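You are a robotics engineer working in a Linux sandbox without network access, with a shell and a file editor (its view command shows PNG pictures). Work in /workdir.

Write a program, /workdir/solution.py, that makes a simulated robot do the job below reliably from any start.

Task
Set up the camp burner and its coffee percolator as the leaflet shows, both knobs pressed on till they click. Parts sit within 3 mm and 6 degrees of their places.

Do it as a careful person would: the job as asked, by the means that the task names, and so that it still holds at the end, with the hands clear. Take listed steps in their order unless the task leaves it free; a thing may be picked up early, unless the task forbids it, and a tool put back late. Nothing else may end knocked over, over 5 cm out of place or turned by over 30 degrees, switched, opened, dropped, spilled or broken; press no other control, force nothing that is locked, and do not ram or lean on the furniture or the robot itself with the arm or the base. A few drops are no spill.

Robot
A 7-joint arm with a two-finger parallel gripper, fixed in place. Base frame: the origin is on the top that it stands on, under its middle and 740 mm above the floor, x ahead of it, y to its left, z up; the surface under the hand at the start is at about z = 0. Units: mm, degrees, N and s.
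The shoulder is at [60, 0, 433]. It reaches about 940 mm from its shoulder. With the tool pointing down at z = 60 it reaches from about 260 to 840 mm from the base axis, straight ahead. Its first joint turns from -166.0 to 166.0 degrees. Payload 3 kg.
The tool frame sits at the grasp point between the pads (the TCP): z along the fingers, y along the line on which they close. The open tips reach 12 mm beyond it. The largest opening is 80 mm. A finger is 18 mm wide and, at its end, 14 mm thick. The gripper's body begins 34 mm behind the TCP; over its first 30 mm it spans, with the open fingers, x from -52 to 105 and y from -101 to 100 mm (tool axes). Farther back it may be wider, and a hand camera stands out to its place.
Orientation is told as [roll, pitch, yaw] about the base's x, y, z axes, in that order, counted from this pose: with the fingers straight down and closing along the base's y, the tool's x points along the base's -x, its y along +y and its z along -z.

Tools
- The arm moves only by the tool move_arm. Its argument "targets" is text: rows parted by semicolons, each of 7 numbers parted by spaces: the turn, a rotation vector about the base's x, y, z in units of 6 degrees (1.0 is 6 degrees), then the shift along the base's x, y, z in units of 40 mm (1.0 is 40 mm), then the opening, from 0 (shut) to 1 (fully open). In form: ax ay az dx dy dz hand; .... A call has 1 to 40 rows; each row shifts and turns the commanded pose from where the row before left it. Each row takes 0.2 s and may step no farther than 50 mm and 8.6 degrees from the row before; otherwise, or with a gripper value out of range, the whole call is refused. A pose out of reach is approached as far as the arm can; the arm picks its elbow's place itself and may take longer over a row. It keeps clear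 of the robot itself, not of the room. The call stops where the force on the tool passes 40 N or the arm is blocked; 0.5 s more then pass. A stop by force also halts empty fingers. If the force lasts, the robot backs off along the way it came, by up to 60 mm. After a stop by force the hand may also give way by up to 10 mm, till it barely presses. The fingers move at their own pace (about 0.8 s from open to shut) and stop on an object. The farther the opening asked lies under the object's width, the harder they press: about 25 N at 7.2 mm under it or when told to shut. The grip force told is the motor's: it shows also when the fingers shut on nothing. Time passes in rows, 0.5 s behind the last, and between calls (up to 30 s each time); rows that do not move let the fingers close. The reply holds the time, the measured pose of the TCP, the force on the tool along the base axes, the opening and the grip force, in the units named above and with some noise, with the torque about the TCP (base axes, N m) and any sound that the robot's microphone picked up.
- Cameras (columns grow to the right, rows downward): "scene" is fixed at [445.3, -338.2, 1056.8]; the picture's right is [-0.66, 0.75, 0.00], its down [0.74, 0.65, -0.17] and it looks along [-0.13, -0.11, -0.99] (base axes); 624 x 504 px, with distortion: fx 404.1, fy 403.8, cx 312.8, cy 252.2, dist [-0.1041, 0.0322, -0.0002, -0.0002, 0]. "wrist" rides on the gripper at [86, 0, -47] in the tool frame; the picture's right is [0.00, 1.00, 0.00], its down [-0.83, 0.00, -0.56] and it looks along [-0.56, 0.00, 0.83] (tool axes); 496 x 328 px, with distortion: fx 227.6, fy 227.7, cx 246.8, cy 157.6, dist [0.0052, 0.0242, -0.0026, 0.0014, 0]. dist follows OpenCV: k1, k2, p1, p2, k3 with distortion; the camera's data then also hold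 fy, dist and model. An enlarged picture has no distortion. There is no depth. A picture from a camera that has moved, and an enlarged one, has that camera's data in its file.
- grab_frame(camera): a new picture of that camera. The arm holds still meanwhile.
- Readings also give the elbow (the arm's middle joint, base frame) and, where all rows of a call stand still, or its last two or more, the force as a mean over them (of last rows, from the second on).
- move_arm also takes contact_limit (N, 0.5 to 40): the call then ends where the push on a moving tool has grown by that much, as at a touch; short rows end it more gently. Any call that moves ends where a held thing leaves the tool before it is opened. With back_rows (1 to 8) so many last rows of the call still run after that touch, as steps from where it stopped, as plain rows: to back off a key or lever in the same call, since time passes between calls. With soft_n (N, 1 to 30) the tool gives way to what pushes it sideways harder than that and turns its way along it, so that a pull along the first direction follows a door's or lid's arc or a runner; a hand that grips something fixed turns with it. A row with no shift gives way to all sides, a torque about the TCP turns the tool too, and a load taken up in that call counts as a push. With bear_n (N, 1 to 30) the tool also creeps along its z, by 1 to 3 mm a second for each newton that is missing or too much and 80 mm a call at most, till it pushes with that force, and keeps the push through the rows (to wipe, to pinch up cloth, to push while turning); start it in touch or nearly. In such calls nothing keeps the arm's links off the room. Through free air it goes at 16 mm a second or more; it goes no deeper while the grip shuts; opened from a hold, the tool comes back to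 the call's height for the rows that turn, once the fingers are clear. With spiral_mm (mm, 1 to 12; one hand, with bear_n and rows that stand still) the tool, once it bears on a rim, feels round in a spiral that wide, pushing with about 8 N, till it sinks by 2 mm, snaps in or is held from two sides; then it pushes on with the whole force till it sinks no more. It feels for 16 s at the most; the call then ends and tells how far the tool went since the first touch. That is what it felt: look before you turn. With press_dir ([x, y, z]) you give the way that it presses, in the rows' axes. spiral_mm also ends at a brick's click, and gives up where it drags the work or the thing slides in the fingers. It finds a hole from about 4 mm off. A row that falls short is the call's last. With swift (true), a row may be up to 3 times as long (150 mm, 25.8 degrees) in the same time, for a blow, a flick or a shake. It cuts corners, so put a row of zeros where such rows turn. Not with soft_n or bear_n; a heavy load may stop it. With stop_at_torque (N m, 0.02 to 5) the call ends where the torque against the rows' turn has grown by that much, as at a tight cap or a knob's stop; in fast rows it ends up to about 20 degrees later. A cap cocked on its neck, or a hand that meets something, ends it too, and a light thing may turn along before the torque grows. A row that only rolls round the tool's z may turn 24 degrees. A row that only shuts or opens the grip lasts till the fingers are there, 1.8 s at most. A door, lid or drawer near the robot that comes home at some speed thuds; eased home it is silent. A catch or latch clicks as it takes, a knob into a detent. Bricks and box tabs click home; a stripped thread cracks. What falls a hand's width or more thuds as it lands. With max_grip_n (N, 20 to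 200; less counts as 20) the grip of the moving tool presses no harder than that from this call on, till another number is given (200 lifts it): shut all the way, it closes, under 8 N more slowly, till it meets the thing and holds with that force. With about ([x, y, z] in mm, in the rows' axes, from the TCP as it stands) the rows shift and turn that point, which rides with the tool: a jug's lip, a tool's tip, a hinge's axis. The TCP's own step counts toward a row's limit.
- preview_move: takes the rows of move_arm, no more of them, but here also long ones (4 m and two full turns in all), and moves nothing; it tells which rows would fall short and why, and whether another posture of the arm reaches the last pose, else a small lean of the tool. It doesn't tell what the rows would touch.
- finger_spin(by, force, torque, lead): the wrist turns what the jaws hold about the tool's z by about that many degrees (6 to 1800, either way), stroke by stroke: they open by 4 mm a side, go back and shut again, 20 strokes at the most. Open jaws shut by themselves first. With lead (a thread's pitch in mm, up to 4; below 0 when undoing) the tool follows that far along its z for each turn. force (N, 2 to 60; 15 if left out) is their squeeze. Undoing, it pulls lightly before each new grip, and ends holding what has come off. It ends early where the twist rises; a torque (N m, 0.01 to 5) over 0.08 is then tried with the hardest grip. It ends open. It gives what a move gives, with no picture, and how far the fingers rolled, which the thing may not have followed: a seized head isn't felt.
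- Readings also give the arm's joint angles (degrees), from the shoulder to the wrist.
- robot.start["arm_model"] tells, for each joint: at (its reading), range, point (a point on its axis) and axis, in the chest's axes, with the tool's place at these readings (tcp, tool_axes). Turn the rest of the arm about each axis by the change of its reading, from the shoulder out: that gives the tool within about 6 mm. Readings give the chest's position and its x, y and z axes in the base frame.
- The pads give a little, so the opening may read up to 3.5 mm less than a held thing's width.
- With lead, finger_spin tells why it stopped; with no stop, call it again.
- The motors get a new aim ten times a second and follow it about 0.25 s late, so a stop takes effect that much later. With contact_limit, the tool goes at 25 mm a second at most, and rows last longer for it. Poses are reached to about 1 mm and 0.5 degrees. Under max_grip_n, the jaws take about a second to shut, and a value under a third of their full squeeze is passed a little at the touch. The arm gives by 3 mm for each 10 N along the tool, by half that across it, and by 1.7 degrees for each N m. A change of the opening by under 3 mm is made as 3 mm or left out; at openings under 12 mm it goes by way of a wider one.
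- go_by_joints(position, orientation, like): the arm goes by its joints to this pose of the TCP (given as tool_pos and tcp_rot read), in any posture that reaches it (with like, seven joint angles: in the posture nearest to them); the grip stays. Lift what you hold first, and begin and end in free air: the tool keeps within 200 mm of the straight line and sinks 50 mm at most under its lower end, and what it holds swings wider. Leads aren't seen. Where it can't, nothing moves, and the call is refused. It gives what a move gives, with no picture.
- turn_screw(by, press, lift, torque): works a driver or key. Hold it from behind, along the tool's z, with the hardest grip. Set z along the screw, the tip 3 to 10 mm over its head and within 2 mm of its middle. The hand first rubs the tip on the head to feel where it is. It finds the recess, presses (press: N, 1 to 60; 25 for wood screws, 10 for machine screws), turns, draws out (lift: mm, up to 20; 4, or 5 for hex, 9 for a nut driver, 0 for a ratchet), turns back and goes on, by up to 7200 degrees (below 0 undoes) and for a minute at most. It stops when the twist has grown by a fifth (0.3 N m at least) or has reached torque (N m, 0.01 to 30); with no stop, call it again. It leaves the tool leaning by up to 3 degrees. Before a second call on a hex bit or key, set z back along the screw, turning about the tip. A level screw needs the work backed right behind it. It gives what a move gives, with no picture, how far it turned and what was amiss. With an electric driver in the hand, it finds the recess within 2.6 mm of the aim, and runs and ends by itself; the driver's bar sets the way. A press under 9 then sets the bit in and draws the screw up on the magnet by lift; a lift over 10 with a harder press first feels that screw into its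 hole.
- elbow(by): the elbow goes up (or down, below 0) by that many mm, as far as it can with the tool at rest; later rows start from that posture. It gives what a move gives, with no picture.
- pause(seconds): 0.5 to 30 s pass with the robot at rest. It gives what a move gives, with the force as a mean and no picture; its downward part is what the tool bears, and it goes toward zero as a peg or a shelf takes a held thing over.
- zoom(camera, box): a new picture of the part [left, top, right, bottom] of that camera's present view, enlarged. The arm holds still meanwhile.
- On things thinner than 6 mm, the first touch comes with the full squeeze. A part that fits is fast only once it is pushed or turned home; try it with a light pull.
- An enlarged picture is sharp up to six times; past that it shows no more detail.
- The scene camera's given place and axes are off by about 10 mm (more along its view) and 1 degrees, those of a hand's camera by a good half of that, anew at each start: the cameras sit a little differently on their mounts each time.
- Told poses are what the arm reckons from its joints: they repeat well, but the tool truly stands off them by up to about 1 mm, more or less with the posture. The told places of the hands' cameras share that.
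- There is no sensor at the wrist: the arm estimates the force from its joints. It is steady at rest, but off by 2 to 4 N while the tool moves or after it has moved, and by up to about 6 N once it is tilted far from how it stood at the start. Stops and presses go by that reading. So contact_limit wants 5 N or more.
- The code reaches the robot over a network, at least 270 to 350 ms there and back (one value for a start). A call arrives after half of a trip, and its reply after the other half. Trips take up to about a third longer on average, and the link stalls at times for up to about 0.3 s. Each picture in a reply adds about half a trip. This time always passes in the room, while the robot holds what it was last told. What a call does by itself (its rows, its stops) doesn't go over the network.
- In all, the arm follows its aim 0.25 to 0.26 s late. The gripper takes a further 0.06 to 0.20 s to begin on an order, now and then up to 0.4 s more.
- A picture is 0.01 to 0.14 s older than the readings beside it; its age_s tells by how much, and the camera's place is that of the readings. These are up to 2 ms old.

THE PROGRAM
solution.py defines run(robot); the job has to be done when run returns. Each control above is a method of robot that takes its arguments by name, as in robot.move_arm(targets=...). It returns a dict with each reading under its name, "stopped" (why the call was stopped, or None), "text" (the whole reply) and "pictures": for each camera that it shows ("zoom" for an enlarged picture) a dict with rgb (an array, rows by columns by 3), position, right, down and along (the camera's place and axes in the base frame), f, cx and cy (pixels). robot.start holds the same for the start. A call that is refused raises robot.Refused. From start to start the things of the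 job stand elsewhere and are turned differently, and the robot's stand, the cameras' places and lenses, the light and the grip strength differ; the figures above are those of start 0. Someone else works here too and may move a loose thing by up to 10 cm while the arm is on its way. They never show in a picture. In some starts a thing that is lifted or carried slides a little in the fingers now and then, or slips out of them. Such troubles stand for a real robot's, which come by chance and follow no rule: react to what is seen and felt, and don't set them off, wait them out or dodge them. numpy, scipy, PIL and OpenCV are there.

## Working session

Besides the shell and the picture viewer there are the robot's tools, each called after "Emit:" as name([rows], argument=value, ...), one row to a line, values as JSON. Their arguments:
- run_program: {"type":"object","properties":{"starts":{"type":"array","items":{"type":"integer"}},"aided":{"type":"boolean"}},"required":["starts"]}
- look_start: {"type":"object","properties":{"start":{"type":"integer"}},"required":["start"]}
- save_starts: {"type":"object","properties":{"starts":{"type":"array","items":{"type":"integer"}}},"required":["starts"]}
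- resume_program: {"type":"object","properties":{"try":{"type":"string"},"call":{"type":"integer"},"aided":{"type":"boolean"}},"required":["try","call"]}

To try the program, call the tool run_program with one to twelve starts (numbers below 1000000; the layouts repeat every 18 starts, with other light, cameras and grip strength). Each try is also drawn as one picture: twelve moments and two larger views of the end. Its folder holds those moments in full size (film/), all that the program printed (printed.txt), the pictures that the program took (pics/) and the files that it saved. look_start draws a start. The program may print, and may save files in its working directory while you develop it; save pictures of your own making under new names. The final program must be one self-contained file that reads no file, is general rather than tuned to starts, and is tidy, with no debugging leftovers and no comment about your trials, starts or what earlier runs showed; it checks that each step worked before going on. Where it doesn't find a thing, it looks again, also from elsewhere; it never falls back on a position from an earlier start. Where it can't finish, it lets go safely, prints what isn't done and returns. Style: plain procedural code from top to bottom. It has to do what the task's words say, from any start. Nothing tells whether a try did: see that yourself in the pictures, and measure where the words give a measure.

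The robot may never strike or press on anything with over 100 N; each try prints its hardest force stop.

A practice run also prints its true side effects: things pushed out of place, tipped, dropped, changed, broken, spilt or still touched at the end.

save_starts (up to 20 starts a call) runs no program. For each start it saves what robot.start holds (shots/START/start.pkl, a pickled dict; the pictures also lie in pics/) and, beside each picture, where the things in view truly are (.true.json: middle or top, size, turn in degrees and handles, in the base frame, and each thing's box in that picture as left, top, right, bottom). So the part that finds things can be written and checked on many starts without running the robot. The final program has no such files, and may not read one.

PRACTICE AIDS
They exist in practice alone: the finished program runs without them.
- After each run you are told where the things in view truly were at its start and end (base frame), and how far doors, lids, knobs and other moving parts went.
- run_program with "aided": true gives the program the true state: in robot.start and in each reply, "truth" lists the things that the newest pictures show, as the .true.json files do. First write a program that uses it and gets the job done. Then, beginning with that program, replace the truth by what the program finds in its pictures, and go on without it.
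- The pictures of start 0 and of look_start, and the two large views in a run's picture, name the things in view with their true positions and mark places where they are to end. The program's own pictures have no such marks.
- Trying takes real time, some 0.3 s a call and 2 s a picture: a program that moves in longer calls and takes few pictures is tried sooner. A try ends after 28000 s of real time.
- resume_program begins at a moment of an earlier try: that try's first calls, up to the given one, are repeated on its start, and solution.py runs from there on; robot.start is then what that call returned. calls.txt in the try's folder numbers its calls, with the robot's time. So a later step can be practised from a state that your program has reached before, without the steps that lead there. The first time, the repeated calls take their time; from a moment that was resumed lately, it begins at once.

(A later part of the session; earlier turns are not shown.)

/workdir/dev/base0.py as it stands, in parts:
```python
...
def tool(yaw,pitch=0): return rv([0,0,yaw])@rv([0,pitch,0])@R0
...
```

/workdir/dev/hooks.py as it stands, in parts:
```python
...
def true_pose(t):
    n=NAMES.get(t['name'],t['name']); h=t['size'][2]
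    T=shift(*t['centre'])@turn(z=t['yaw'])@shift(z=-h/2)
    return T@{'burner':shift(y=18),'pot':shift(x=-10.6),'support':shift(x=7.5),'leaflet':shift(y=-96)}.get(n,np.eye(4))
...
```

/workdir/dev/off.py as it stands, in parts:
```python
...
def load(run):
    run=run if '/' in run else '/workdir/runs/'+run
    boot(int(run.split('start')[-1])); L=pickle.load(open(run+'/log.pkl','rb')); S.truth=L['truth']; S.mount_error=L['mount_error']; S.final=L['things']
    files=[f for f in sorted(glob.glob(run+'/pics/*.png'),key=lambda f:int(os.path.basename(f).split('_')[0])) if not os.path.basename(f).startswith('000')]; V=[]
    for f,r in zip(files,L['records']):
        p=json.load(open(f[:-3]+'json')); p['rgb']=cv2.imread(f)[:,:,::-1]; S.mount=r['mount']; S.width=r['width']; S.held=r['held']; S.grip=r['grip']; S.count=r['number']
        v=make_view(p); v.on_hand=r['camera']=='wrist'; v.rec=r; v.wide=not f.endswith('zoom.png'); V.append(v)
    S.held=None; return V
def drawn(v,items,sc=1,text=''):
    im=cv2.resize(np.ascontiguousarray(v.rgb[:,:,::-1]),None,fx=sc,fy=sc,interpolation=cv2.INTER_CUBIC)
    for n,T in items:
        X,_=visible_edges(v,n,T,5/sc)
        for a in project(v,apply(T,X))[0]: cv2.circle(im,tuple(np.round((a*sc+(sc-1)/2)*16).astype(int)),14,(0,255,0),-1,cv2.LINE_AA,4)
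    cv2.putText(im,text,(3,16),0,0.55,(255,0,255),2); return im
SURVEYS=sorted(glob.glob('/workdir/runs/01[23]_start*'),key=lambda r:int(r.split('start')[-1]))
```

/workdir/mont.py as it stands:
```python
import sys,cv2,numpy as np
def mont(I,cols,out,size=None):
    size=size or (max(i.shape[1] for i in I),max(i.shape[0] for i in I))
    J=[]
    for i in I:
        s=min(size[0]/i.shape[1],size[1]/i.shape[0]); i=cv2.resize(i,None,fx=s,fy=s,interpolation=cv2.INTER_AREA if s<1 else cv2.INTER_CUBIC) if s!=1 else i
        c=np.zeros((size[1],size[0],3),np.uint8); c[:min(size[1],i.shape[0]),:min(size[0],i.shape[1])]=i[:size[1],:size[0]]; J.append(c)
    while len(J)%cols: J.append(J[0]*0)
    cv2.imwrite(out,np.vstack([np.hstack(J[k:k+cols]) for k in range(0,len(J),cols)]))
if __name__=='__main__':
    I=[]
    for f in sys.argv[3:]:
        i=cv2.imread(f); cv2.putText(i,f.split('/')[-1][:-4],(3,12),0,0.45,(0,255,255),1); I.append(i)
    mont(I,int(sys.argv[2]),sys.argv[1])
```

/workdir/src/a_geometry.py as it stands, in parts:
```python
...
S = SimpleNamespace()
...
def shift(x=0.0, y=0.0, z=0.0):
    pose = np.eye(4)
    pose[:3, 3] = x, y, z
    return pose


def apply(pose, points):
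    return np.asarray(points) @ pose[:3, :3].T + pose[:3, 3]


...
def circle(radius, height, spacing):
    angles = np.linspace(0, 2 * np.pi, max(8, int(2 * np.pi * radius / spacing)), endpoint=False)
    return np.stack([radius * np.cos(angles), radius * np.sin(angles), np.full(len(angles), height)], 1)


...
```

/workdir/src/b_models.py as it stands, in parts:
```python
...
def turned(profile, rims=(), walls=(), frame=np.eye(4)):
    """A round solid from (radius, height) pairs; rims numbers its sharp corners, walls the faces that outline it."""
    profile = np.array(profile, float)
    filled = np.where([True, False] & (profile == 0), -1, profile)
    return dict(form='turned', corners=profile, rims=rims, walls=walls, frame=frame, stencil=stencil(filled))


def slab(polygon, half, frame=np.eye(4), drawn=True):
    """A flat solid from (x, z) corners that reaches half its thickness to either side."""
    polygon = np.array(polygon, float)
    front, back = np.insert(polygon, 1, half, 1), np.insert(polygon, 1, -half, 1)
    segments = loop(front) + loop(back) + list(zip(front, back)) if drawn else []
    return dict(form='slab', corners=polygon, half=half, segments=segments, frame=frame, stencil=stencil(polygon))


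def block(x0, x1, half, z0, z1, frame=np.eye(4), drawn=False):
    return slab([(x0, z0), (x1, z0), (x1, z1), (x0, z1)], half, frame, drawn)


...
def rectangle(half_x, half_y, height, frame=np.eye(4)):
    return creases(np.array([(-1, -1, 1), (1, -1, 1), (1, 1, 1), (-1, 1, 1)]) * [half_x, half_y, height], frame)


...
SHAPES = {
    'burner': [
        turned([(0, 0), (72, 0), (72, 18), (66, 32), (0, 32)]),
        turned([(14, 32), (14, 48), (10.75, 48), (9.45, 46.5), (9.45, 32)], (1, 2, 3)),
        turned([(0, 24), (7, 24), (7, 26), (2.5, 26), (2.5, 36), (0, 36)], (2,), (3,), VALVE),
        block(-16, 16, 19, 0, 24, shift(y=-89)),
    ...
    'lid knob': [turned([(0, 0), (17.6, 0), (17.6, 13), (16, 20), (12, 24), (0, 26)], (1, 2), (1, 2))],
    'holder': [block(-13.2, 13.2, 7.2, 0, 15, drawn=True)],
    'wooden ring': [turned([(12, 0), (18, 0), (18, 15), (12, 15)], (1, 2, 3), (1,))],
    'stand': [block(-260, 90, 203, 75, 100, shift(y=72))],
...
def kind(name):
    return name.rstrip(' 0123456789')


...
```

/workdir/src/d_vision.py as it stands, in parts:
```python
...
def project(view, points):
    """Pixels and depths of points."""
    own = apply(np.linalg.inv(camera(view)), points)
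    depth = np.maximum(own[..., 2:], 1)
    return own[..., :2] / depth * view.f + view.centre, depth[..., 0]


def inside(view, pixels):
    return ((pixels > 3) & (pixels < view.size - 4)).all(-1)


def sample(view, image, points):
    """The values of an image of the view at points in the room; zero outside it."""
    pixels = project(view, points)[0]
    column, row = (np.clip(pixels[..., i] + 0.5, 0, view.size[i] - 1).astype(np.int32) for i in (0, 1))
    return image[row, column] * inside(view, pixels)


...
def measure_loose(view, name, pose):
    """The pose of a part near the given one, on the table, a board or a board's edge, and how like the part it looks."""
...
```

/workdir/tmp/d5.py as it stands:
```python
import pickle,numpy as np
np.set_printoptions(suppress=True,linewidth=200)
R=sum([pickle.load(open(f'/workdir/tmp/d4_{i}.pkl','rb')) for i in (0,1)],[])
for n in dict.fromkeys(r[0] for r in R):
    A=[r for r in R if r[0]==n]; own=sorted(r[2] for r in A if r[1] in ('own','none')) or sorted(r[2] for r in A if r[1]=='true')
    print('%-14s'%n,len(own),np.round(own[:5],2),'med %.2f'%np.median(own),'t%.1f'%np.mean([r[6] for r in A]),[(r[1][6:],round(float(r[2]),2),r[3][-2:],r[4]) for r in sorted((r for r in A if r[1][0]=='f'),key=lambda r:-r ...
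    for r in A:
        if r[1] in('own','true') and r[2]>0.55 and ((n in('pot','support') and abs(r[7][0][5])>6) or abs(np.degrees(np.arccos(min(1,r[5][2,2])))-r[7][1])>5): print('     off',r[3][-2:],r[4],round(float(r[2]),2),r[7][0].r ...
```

View /workdir/start0/pics/000_scene.png

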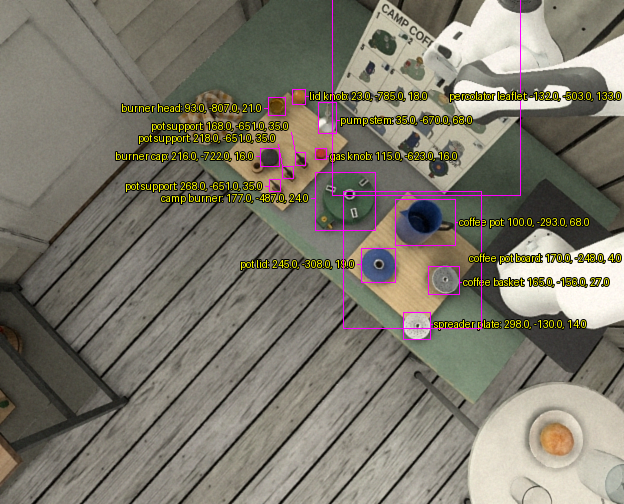

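```bash
cd /workdir; cat > tmp/h1.py <<'E'
exec(open('/workdir/dev/off.py').read())
ims=[]
for run in SURVEYS[:13:3]:
    V=[v for v in load(run) if v.rec.get('of') and kind(v.rec['of'])=='support']; TR={n:true_pose(t) for n,t in S.truth.items() if kind(n) in SHAPES}; S.middle=TR['burner'][:3,3]
    if 'burner board' in S.truth: TR['wooden ring']=true_pose(S.truth['burner board'])@shift(-19,-91,8)
    for v in V[:2]:
        S.things=dict(stand=shift(*S.base),robot=shift(*S.base))
        n=v.rec['of']; T,q=measure_loose(v,'support',TR[n])
        ims.append(drawn(v,[('support',T)],1.3,'%s %.2f'%(run[-2:],q)))
for i,im in enumerate(ims): cv2.imwrite(f'/workdir/tmp/h_{i}.png',im)
print(len(ims))
E
python3 tmp/h1.py; python3 mont.py tmp/m.png 3 tmp/h_[0-8].png
```

```text
10
```

View /workdir/tmp/m.png

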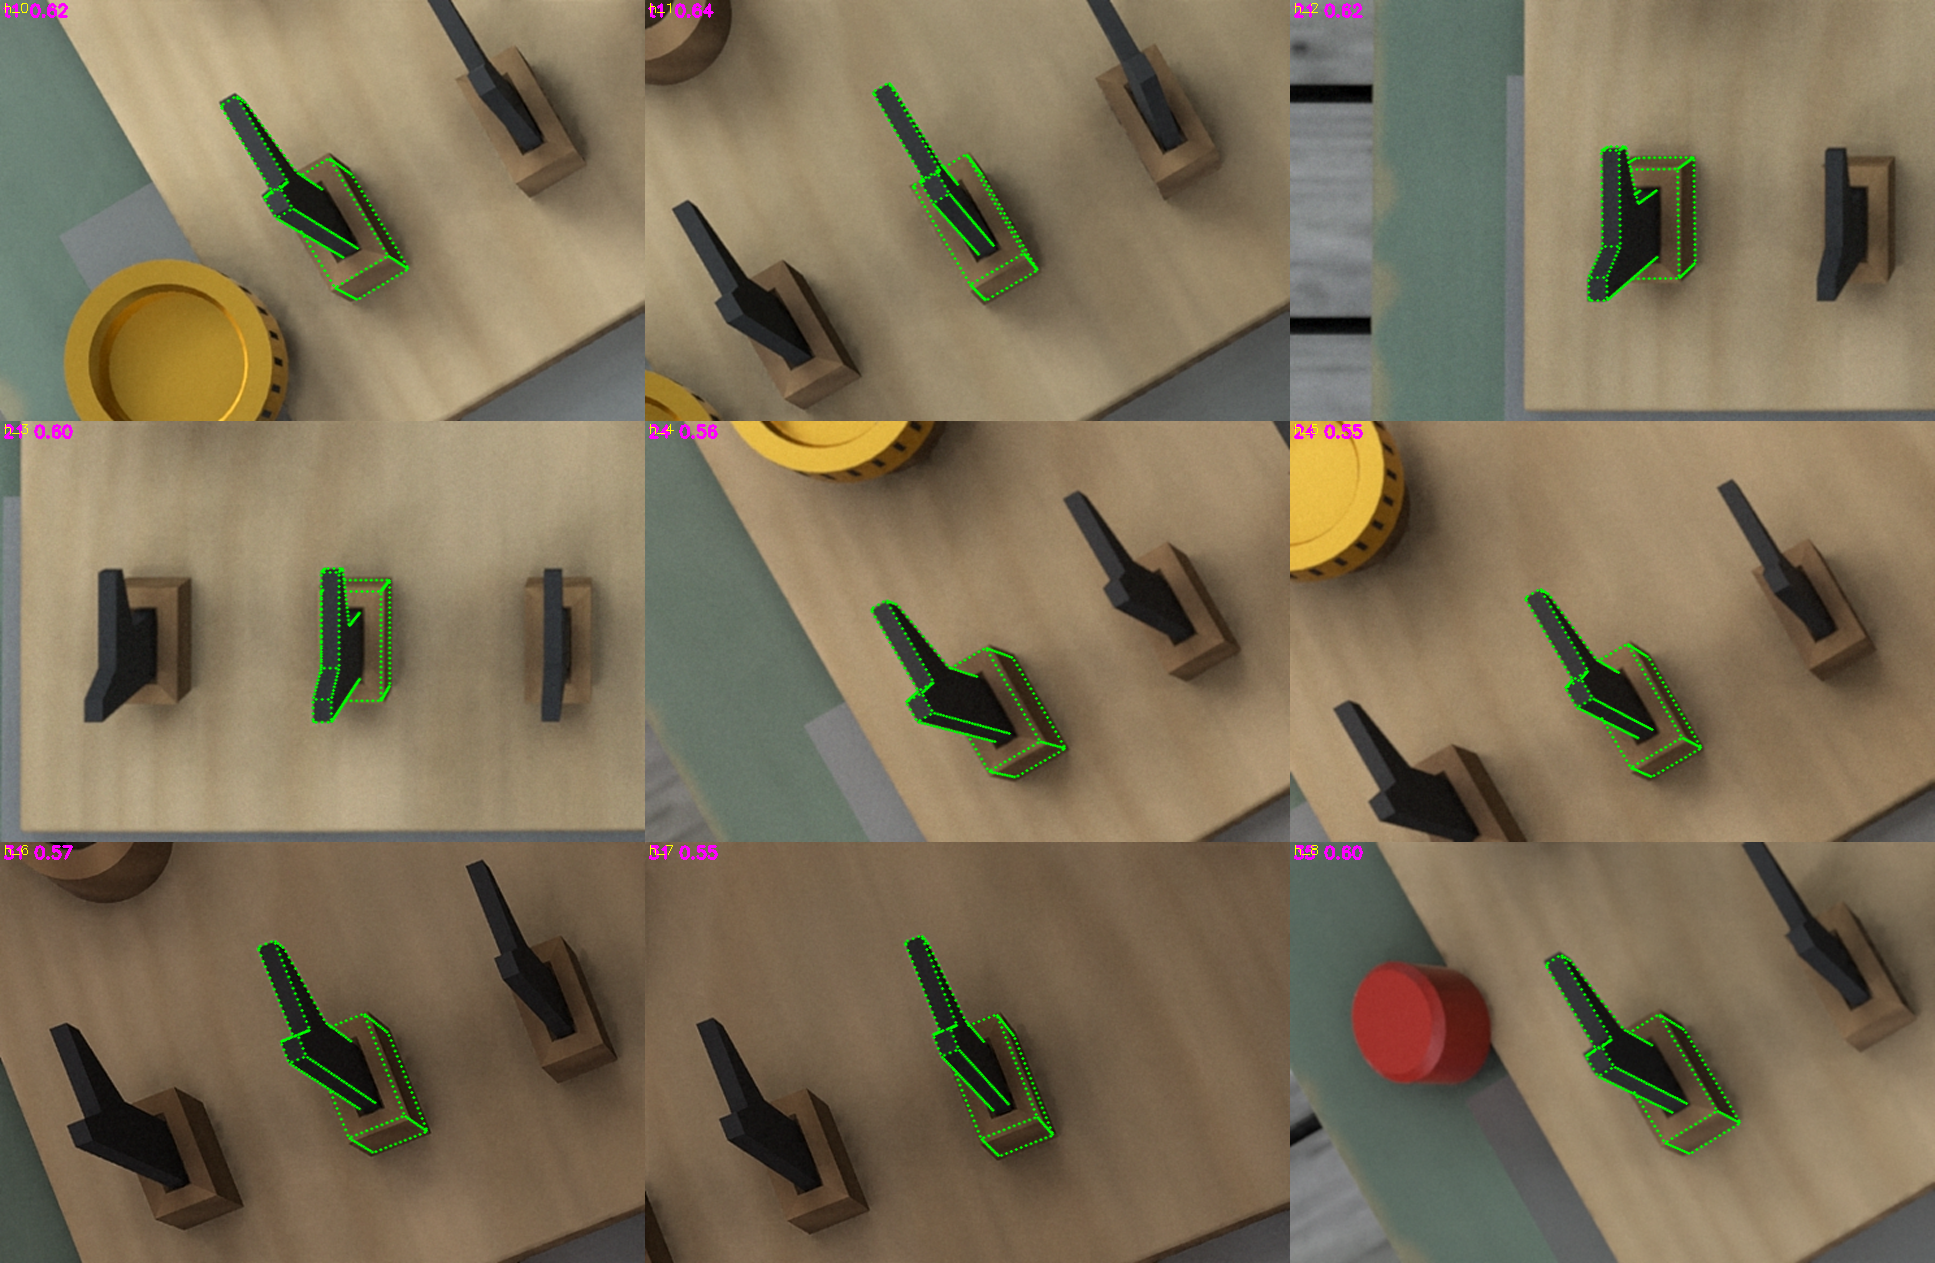

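```bash
cd /workdir; python3 - <<'E'
import re
p='src/b_models.py'; s=open(p).read()
s=s.replace("'holder': [block(-13.2, 13.2, 7.2, 0, 15, drawn=True)],","'holder': [block(-13.2, 13.2, 7.2, 0, 15), rectangle(13.2, 7.2, 15)],")
s=s.replace("def block(x0, x1, half, z0, z1, frame=np.eye(4), drawn=False):\n    return slab([(x0, z0), (x1, z0), (x1, z1), (x0, z1)], half, frame, drawn)","def block(x0, x1, half, z0, z1, frame=np.eye(4)):\n    return slab([(x0, z0), (x1, z0), (x1, z1), (x0, z1)], half, frame, drawn=False)")
open(p,'w').write(s)
E
cat > tmp/h2.py <<'E'
exec(open('/workdir/dev/off.py').read())
ims=[]
for run in SURVEYS:
    V=[v for v in load(run) if not v.wide]; TR={n:true_pose(t) for n,t in S.truth.items() if kind(n) in SHAPES}; S.middle=TR['burner'][:3,3]
    if 'burner board' not in S.truth: continue
    W=true_pose(S.truth['burner board'])@shift(-19,-91,8)
    S.things=dict(stand=shift(*S.base),robot=shift(*S.base))
    for v in V:
        if v.on_hand and inside(v,project(v,apply(W,circle(18,15,5)))[0]).all() and v.f>800:
            T,q=measure_loose(v,'wooden ring',W); c=project(v,T[:3,3])[0].astype(int)
            im=drawn(v,[('wooden ring',T)],2,''); im=cv2.getRectSubPix(im,(360,360),tuple(map(float,c*2))); cv2.putText(im,'%s %.2f'%(run[-2:],q),(80,16),0,0.55,(255,0,255),2); ims.append(im); break
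for i,im in enumerate(ims): cv2.imwrite(f'/workdir/tmp/h_{i}.png',im)
print(len(ims))
E
rm tmp/h_*.png; python3 tmp/h2.py; python3 mont.py tmp/m.png 4 tmp/h_[0-7].png
```

```text
6
```

View /workdir/tmp/m.png

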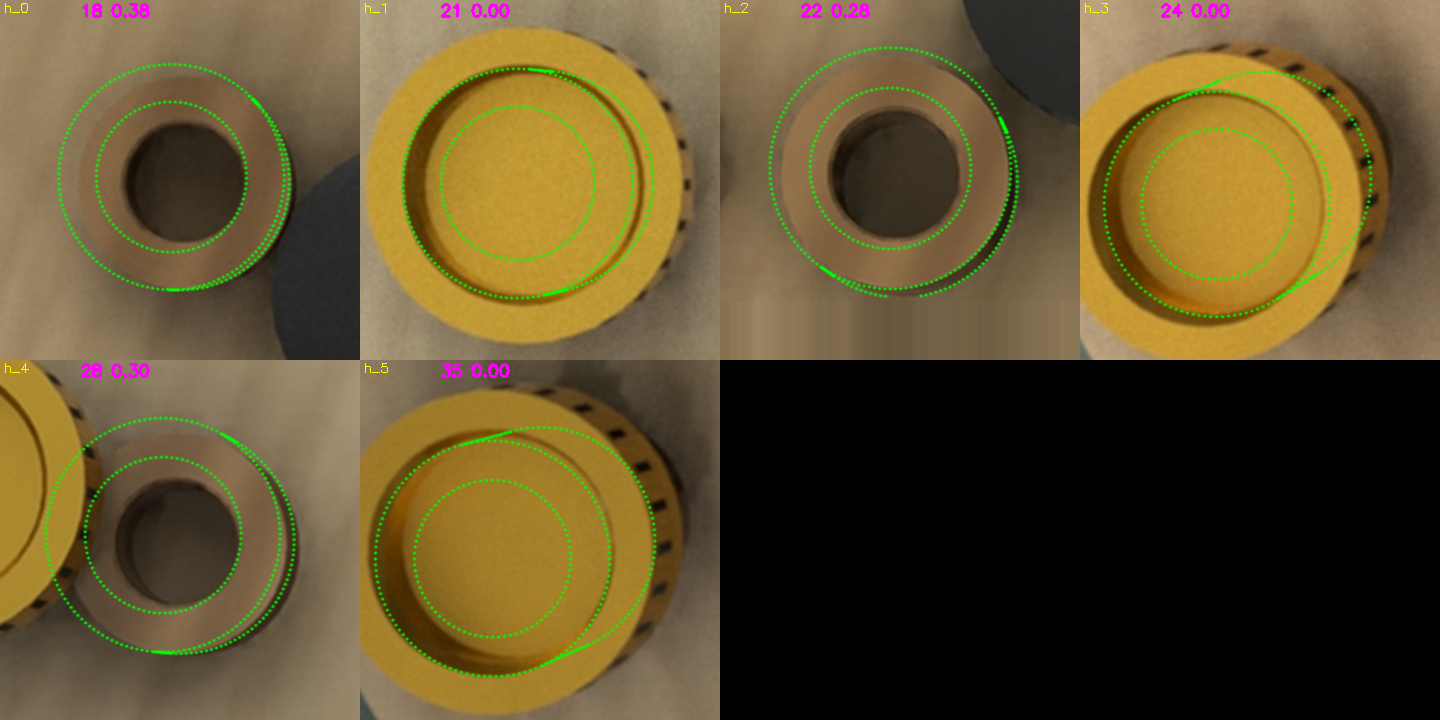

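```bash
cd /workdir; python3 - <<'E'
p='src/b_models.py'; s=open(p).read()
s=s.replace("turned([(12, 0), (18, 0), (18, 15), (12, 15)], (1, 2, 3), (1,))","turned([(9.6, 0), (17, 0), (17, 15), (9.6, 15)], (2, 3), (1,))")
open(p,'w').write(s)
E
python3 tmp/h2.py;  python3 mont.py tmp/m.png 6 tmp/h_[0-7].png; (python3 tmp/d4.py 0 & python3 tmp/d4.py 1; wait; python3 tmp/d5.py) 2>&1 | cut -c1-220; sed -n 120,140p runs/014_start12/log.txt | cut -c1-170
```

```text
6
basket         13 [0.88 0.9  0.91 0.91 0.92] med 0.93 t0.5 [('spreader plate', 0.47, '31', 5), ('spreader plate', 0.47, '21', 16), ('spreader plate', 0.44, '24', 5), ('spreader plate', 0.42, '35', 5)]
spreader plate 8 [0.82 0.82 0.85 0.87 0.89] med 0.88 t0.4 [('basket', 0.52, '18', 22), ('basket', 0.37, '25', 22), ('basket', 0.36, '21', 16), ('pump stem', 0.33, '20', 23)]
pump stem      19 [0.31 0.59 0.71 0.73 0.76] med 0.82 t1.1 [('pump stem', 0.64, '22', 8), ('pump stem', 0.6, '34', 8), ('pump stem', 0.5, '22', 16), ('spreader plate', 0.42, '20', 4)]
pot            25 [0.54 0.6  0.61 0.72 0.74] med 0.80 t3.2 [('lid', 0.41, 't1', 5)]
     off 20 12 0.61 [ 0.  0.  0.  0. -0. 96.] 0
     off 21 16 0.6 [-0. -0. -0. -0. -0. 98.] 0
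lid            25 [0.81 0.82 0.82 0.82 0.83] med 0.84 t0.4 [('pot', 0.41, '24', 12)]
burner head    10 [0.85 0.86 0.87 0.88 0.89] med 0.89 t0.3 [('wooden ring', 0.91, '24', 18), ('wooden ring', 0.9, '35', 17), ('wooden ring', 0.87, '21', 3), ('wooden ring', 0.45, '35', 18)]
support        73 [0.5  0.55 0.56 0.57 0.58] med 0.70 t1.1 [('pot', 0.64, '21', 21), ('pot', 0.54, '23', 22), ('burner cap', 0.47, '21', 9), ('lid', 0.45, '31', 6)]
gas knob       14 [0.83 0.84 0.84 0.85 0.85] med 0.91 t0.2 []
burner cap     14 [0.   0.94 0.95 0.96 0.96] med 0.98 t0.2 [('pump stem', 0.51, '22', 16), ('', 0.45, '22', 23), ('pump stem', 0.38, '18', 8), ('', 0.36, '22', 18)]
wooden ring    6 [0.32 0.37 0.62 0.82 0.85] med 0.72 t0.1 [('support 1', 0.41, '21', 6), ('support 3', 0.39, '24', 21), ('support 3', 0.38, '21', 8), ('', 0.37, '21', 16)]
lid knob       19 [0.62 0.73 0.74 0.74 0.75] med 0.79 t0.2 [('wooden ring', 0.95, '23', 3), ('wooden ring', 0.62, '22', 9), ('wooden ring', 0.58, '22', 4)]
     off 20 21 0.64 [  1.   0.  -5.   0.  -0. -22.] 17
 420.1  592 p40 travel [ 178. -482.  257.] 22
 425.9  603 p41 in hand lid q 0.83 [-0.1  0.1  0.2  0.1 -0.   0. ]
 425.9  603 p41 target pot q 0.61 [-0.8 -1.5 -0.   0.  -0.1 -0. ]
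 432.7  614 p41   < move_arm [176.4, -483.3, 217.0] [-2.3, 0.8, 2.7]  stopped in row 6: the force on the tool changed by as much as was asked; the commanded pose now lies
 432.7  614 p41 sunk [-0.1 -0.3 -0.5 -0.1 -0.2  0.1] [-2.3  0.8  2.7] 24.8
 437.3  620 p42 check lid q 0.84 [-0.1 -0.2 -0.3  0.1  0.1  0. ]
 437.3  621 p42 hold lid knob cost 5.2 pitch 30 20 of 18
 437.3  621 p42 travel [   6. -193.   59.] 28
 445.1  628 p43 look lid knob q 0.54 tilt 0.1/0 err [0.1 0.2 0.7] z 8.7
 451.8  634 p43 shut 35.4 short 1.0
 454.7  638 p43 seat lid knob cost 1.3
 454.7  638 p43 travel [ 178. -484.  261.] 30
 462.2  651 p44 in hand lid knob q 0.57 [ 0.2  0.8  0.2 -0.6  5.8 -0.3]
 462.2  651 p44 target lid q 0.87 [-0.1 -0.1 -0.2 -0.  -0.   0. ]
 469.0  662 p44   < move_arm [177.2, -483.6, 220.9] [-1.7, 0.5, 2.4]  stopped in row 7: the force on the tool changed by as much as was asked; the commanded pose now lies
 469.0  662 p44 sunk [-0.  -0.6  1.9  0.   0.1 -0.1] [-1.7  0.5  2.4] 35.4
 472.6  681 p44   < move_arm [177.3, -484.0, 216.4] [-2.4, 0.5, 4.0]  heard: snap stopped in row 13: the force on the tool changed by as much as was asked; the commanded 
 472.6  681 p44 pressed [ 0.1 -1.  -2.6 -0.2 -0.5  0. ] [-2.4  0.5  4. ] 35.4 False
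 476.9  695 p45 check lid knob q 0.66 [ 1.2  0.6  2.2  1.9  1.1 -0. ]
```

```bash
cd /workdir; cat > tmp/h3.py <<'E'
exec(open('/workdir/dev/off.py').read())
R=sum([pickle.load(open(f'/workdir/tmp/d4_{i}.pkl','rb')) for i in (0,1)],[])
sel=[r for r in R if (r[0]=='lid knob' and r[1][0]=='f' and r[2]>0.5) or (r[0]=='wooden ring' and r[1]=='true' and r[2]<0.5) or (r[0]=='pump stem' and r[1][0]=='f' and r[2]>0.55) or (r[0]=='support' and r[1][0]=='f' and r[2]>0.5)]
for i,r in enumerate(sel):
    v=[v for v in load(r[3]) if v.number==r[4]][0]; S.things={}
    cv2.imwrite(f'/workdir/tmp/h_{i}.png',drawn(v,[(r[0],r[5])],1,'      %s %s %.2f'%(r[0],r[3][-2:],r[2])))
    if r[0]=='lid knob':
        print(np.median(sample(v,v.tones[...,1],apply(r[5],circle(13,15,2)))),np.median(sample(v,v.tones[...,0],apply(r[5],circle(13,15,2)))))
print(len(sel))
E
rm tmp/h_*.png; python3 tmp/h3.py; python3 mont.py tmp/m.png 3 tmp/h_*.png
```

```text
0.5012071 32.12333
0.5013122 31.915268
0.51291966 28.907948
9
```

View /workdir/tmp/m.png

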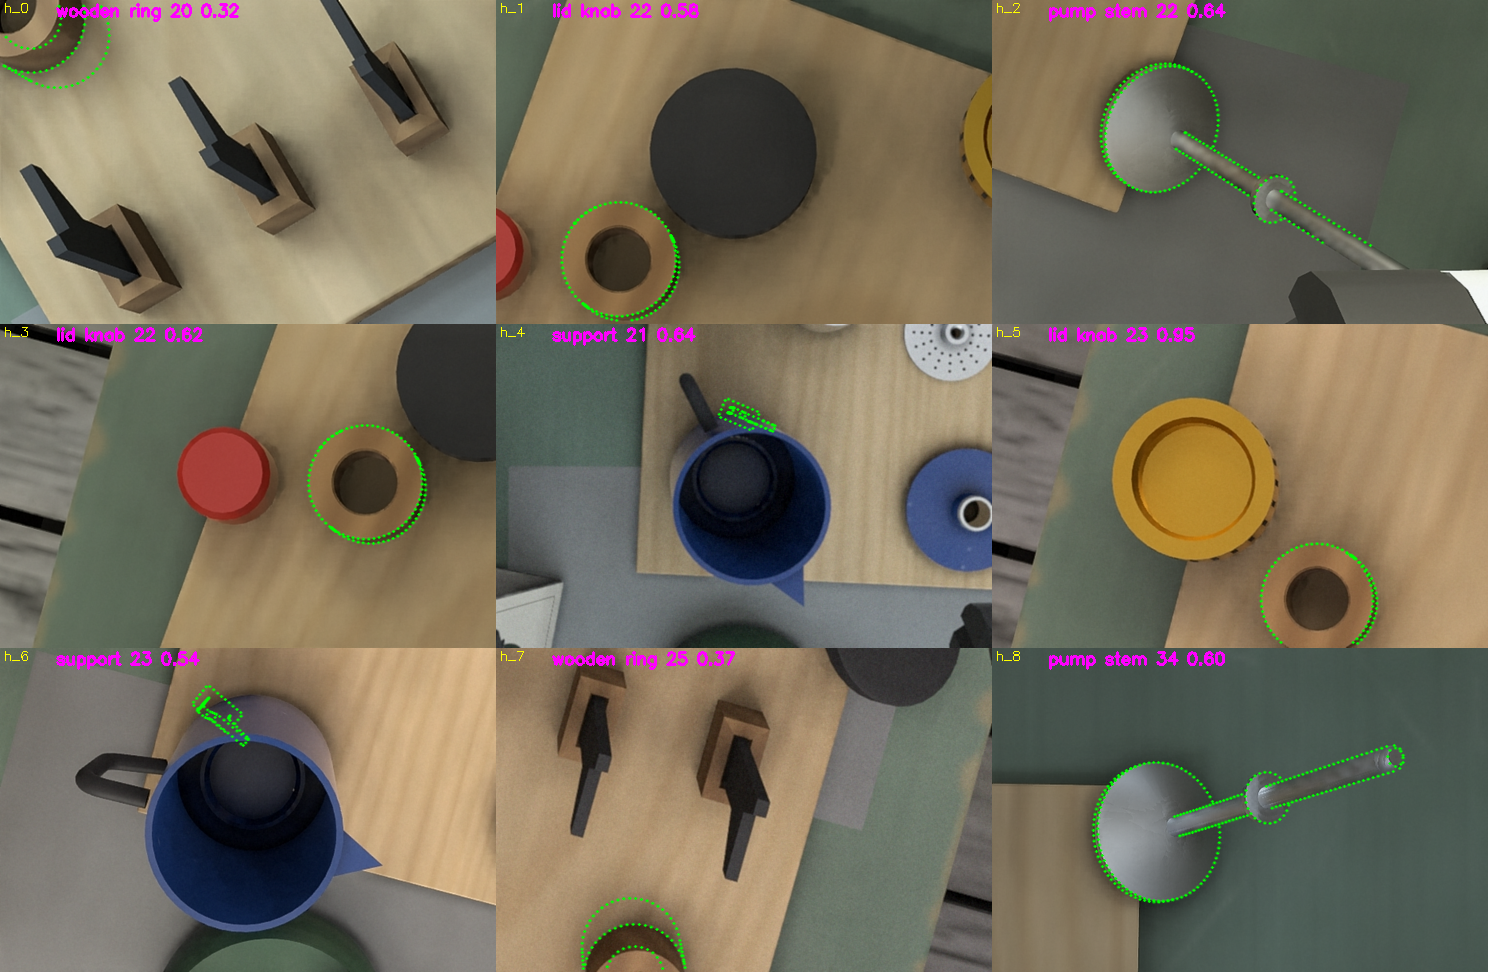

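```bash
cd /workdir
cat > tmp/h4.py <<'E'
exec(open('/workdir/dev/off.py').read())
V=load('014_start12'); i=0
for v in V:
    if v.rec['held'] and not v.wide:
        S.things=dict(v.rec['things']); n=S.held=v.rec['held']; S.grip=v.rec['grip']; T=v.tool@S.grip
        if kind(n) in('support','lid knob','pot','basket'):
            cv2.imwrite(f'/workdir/tmp/h_{i}.png',drawn(v,[(n,T)],1.3,'      %s'%n)); i+=1
E
rm tmp/h_*.png; python3 tmp/h4.py; python3 mont.py tmp/m.png 3 tmp/h_*.png
```

```text
(no output)
```

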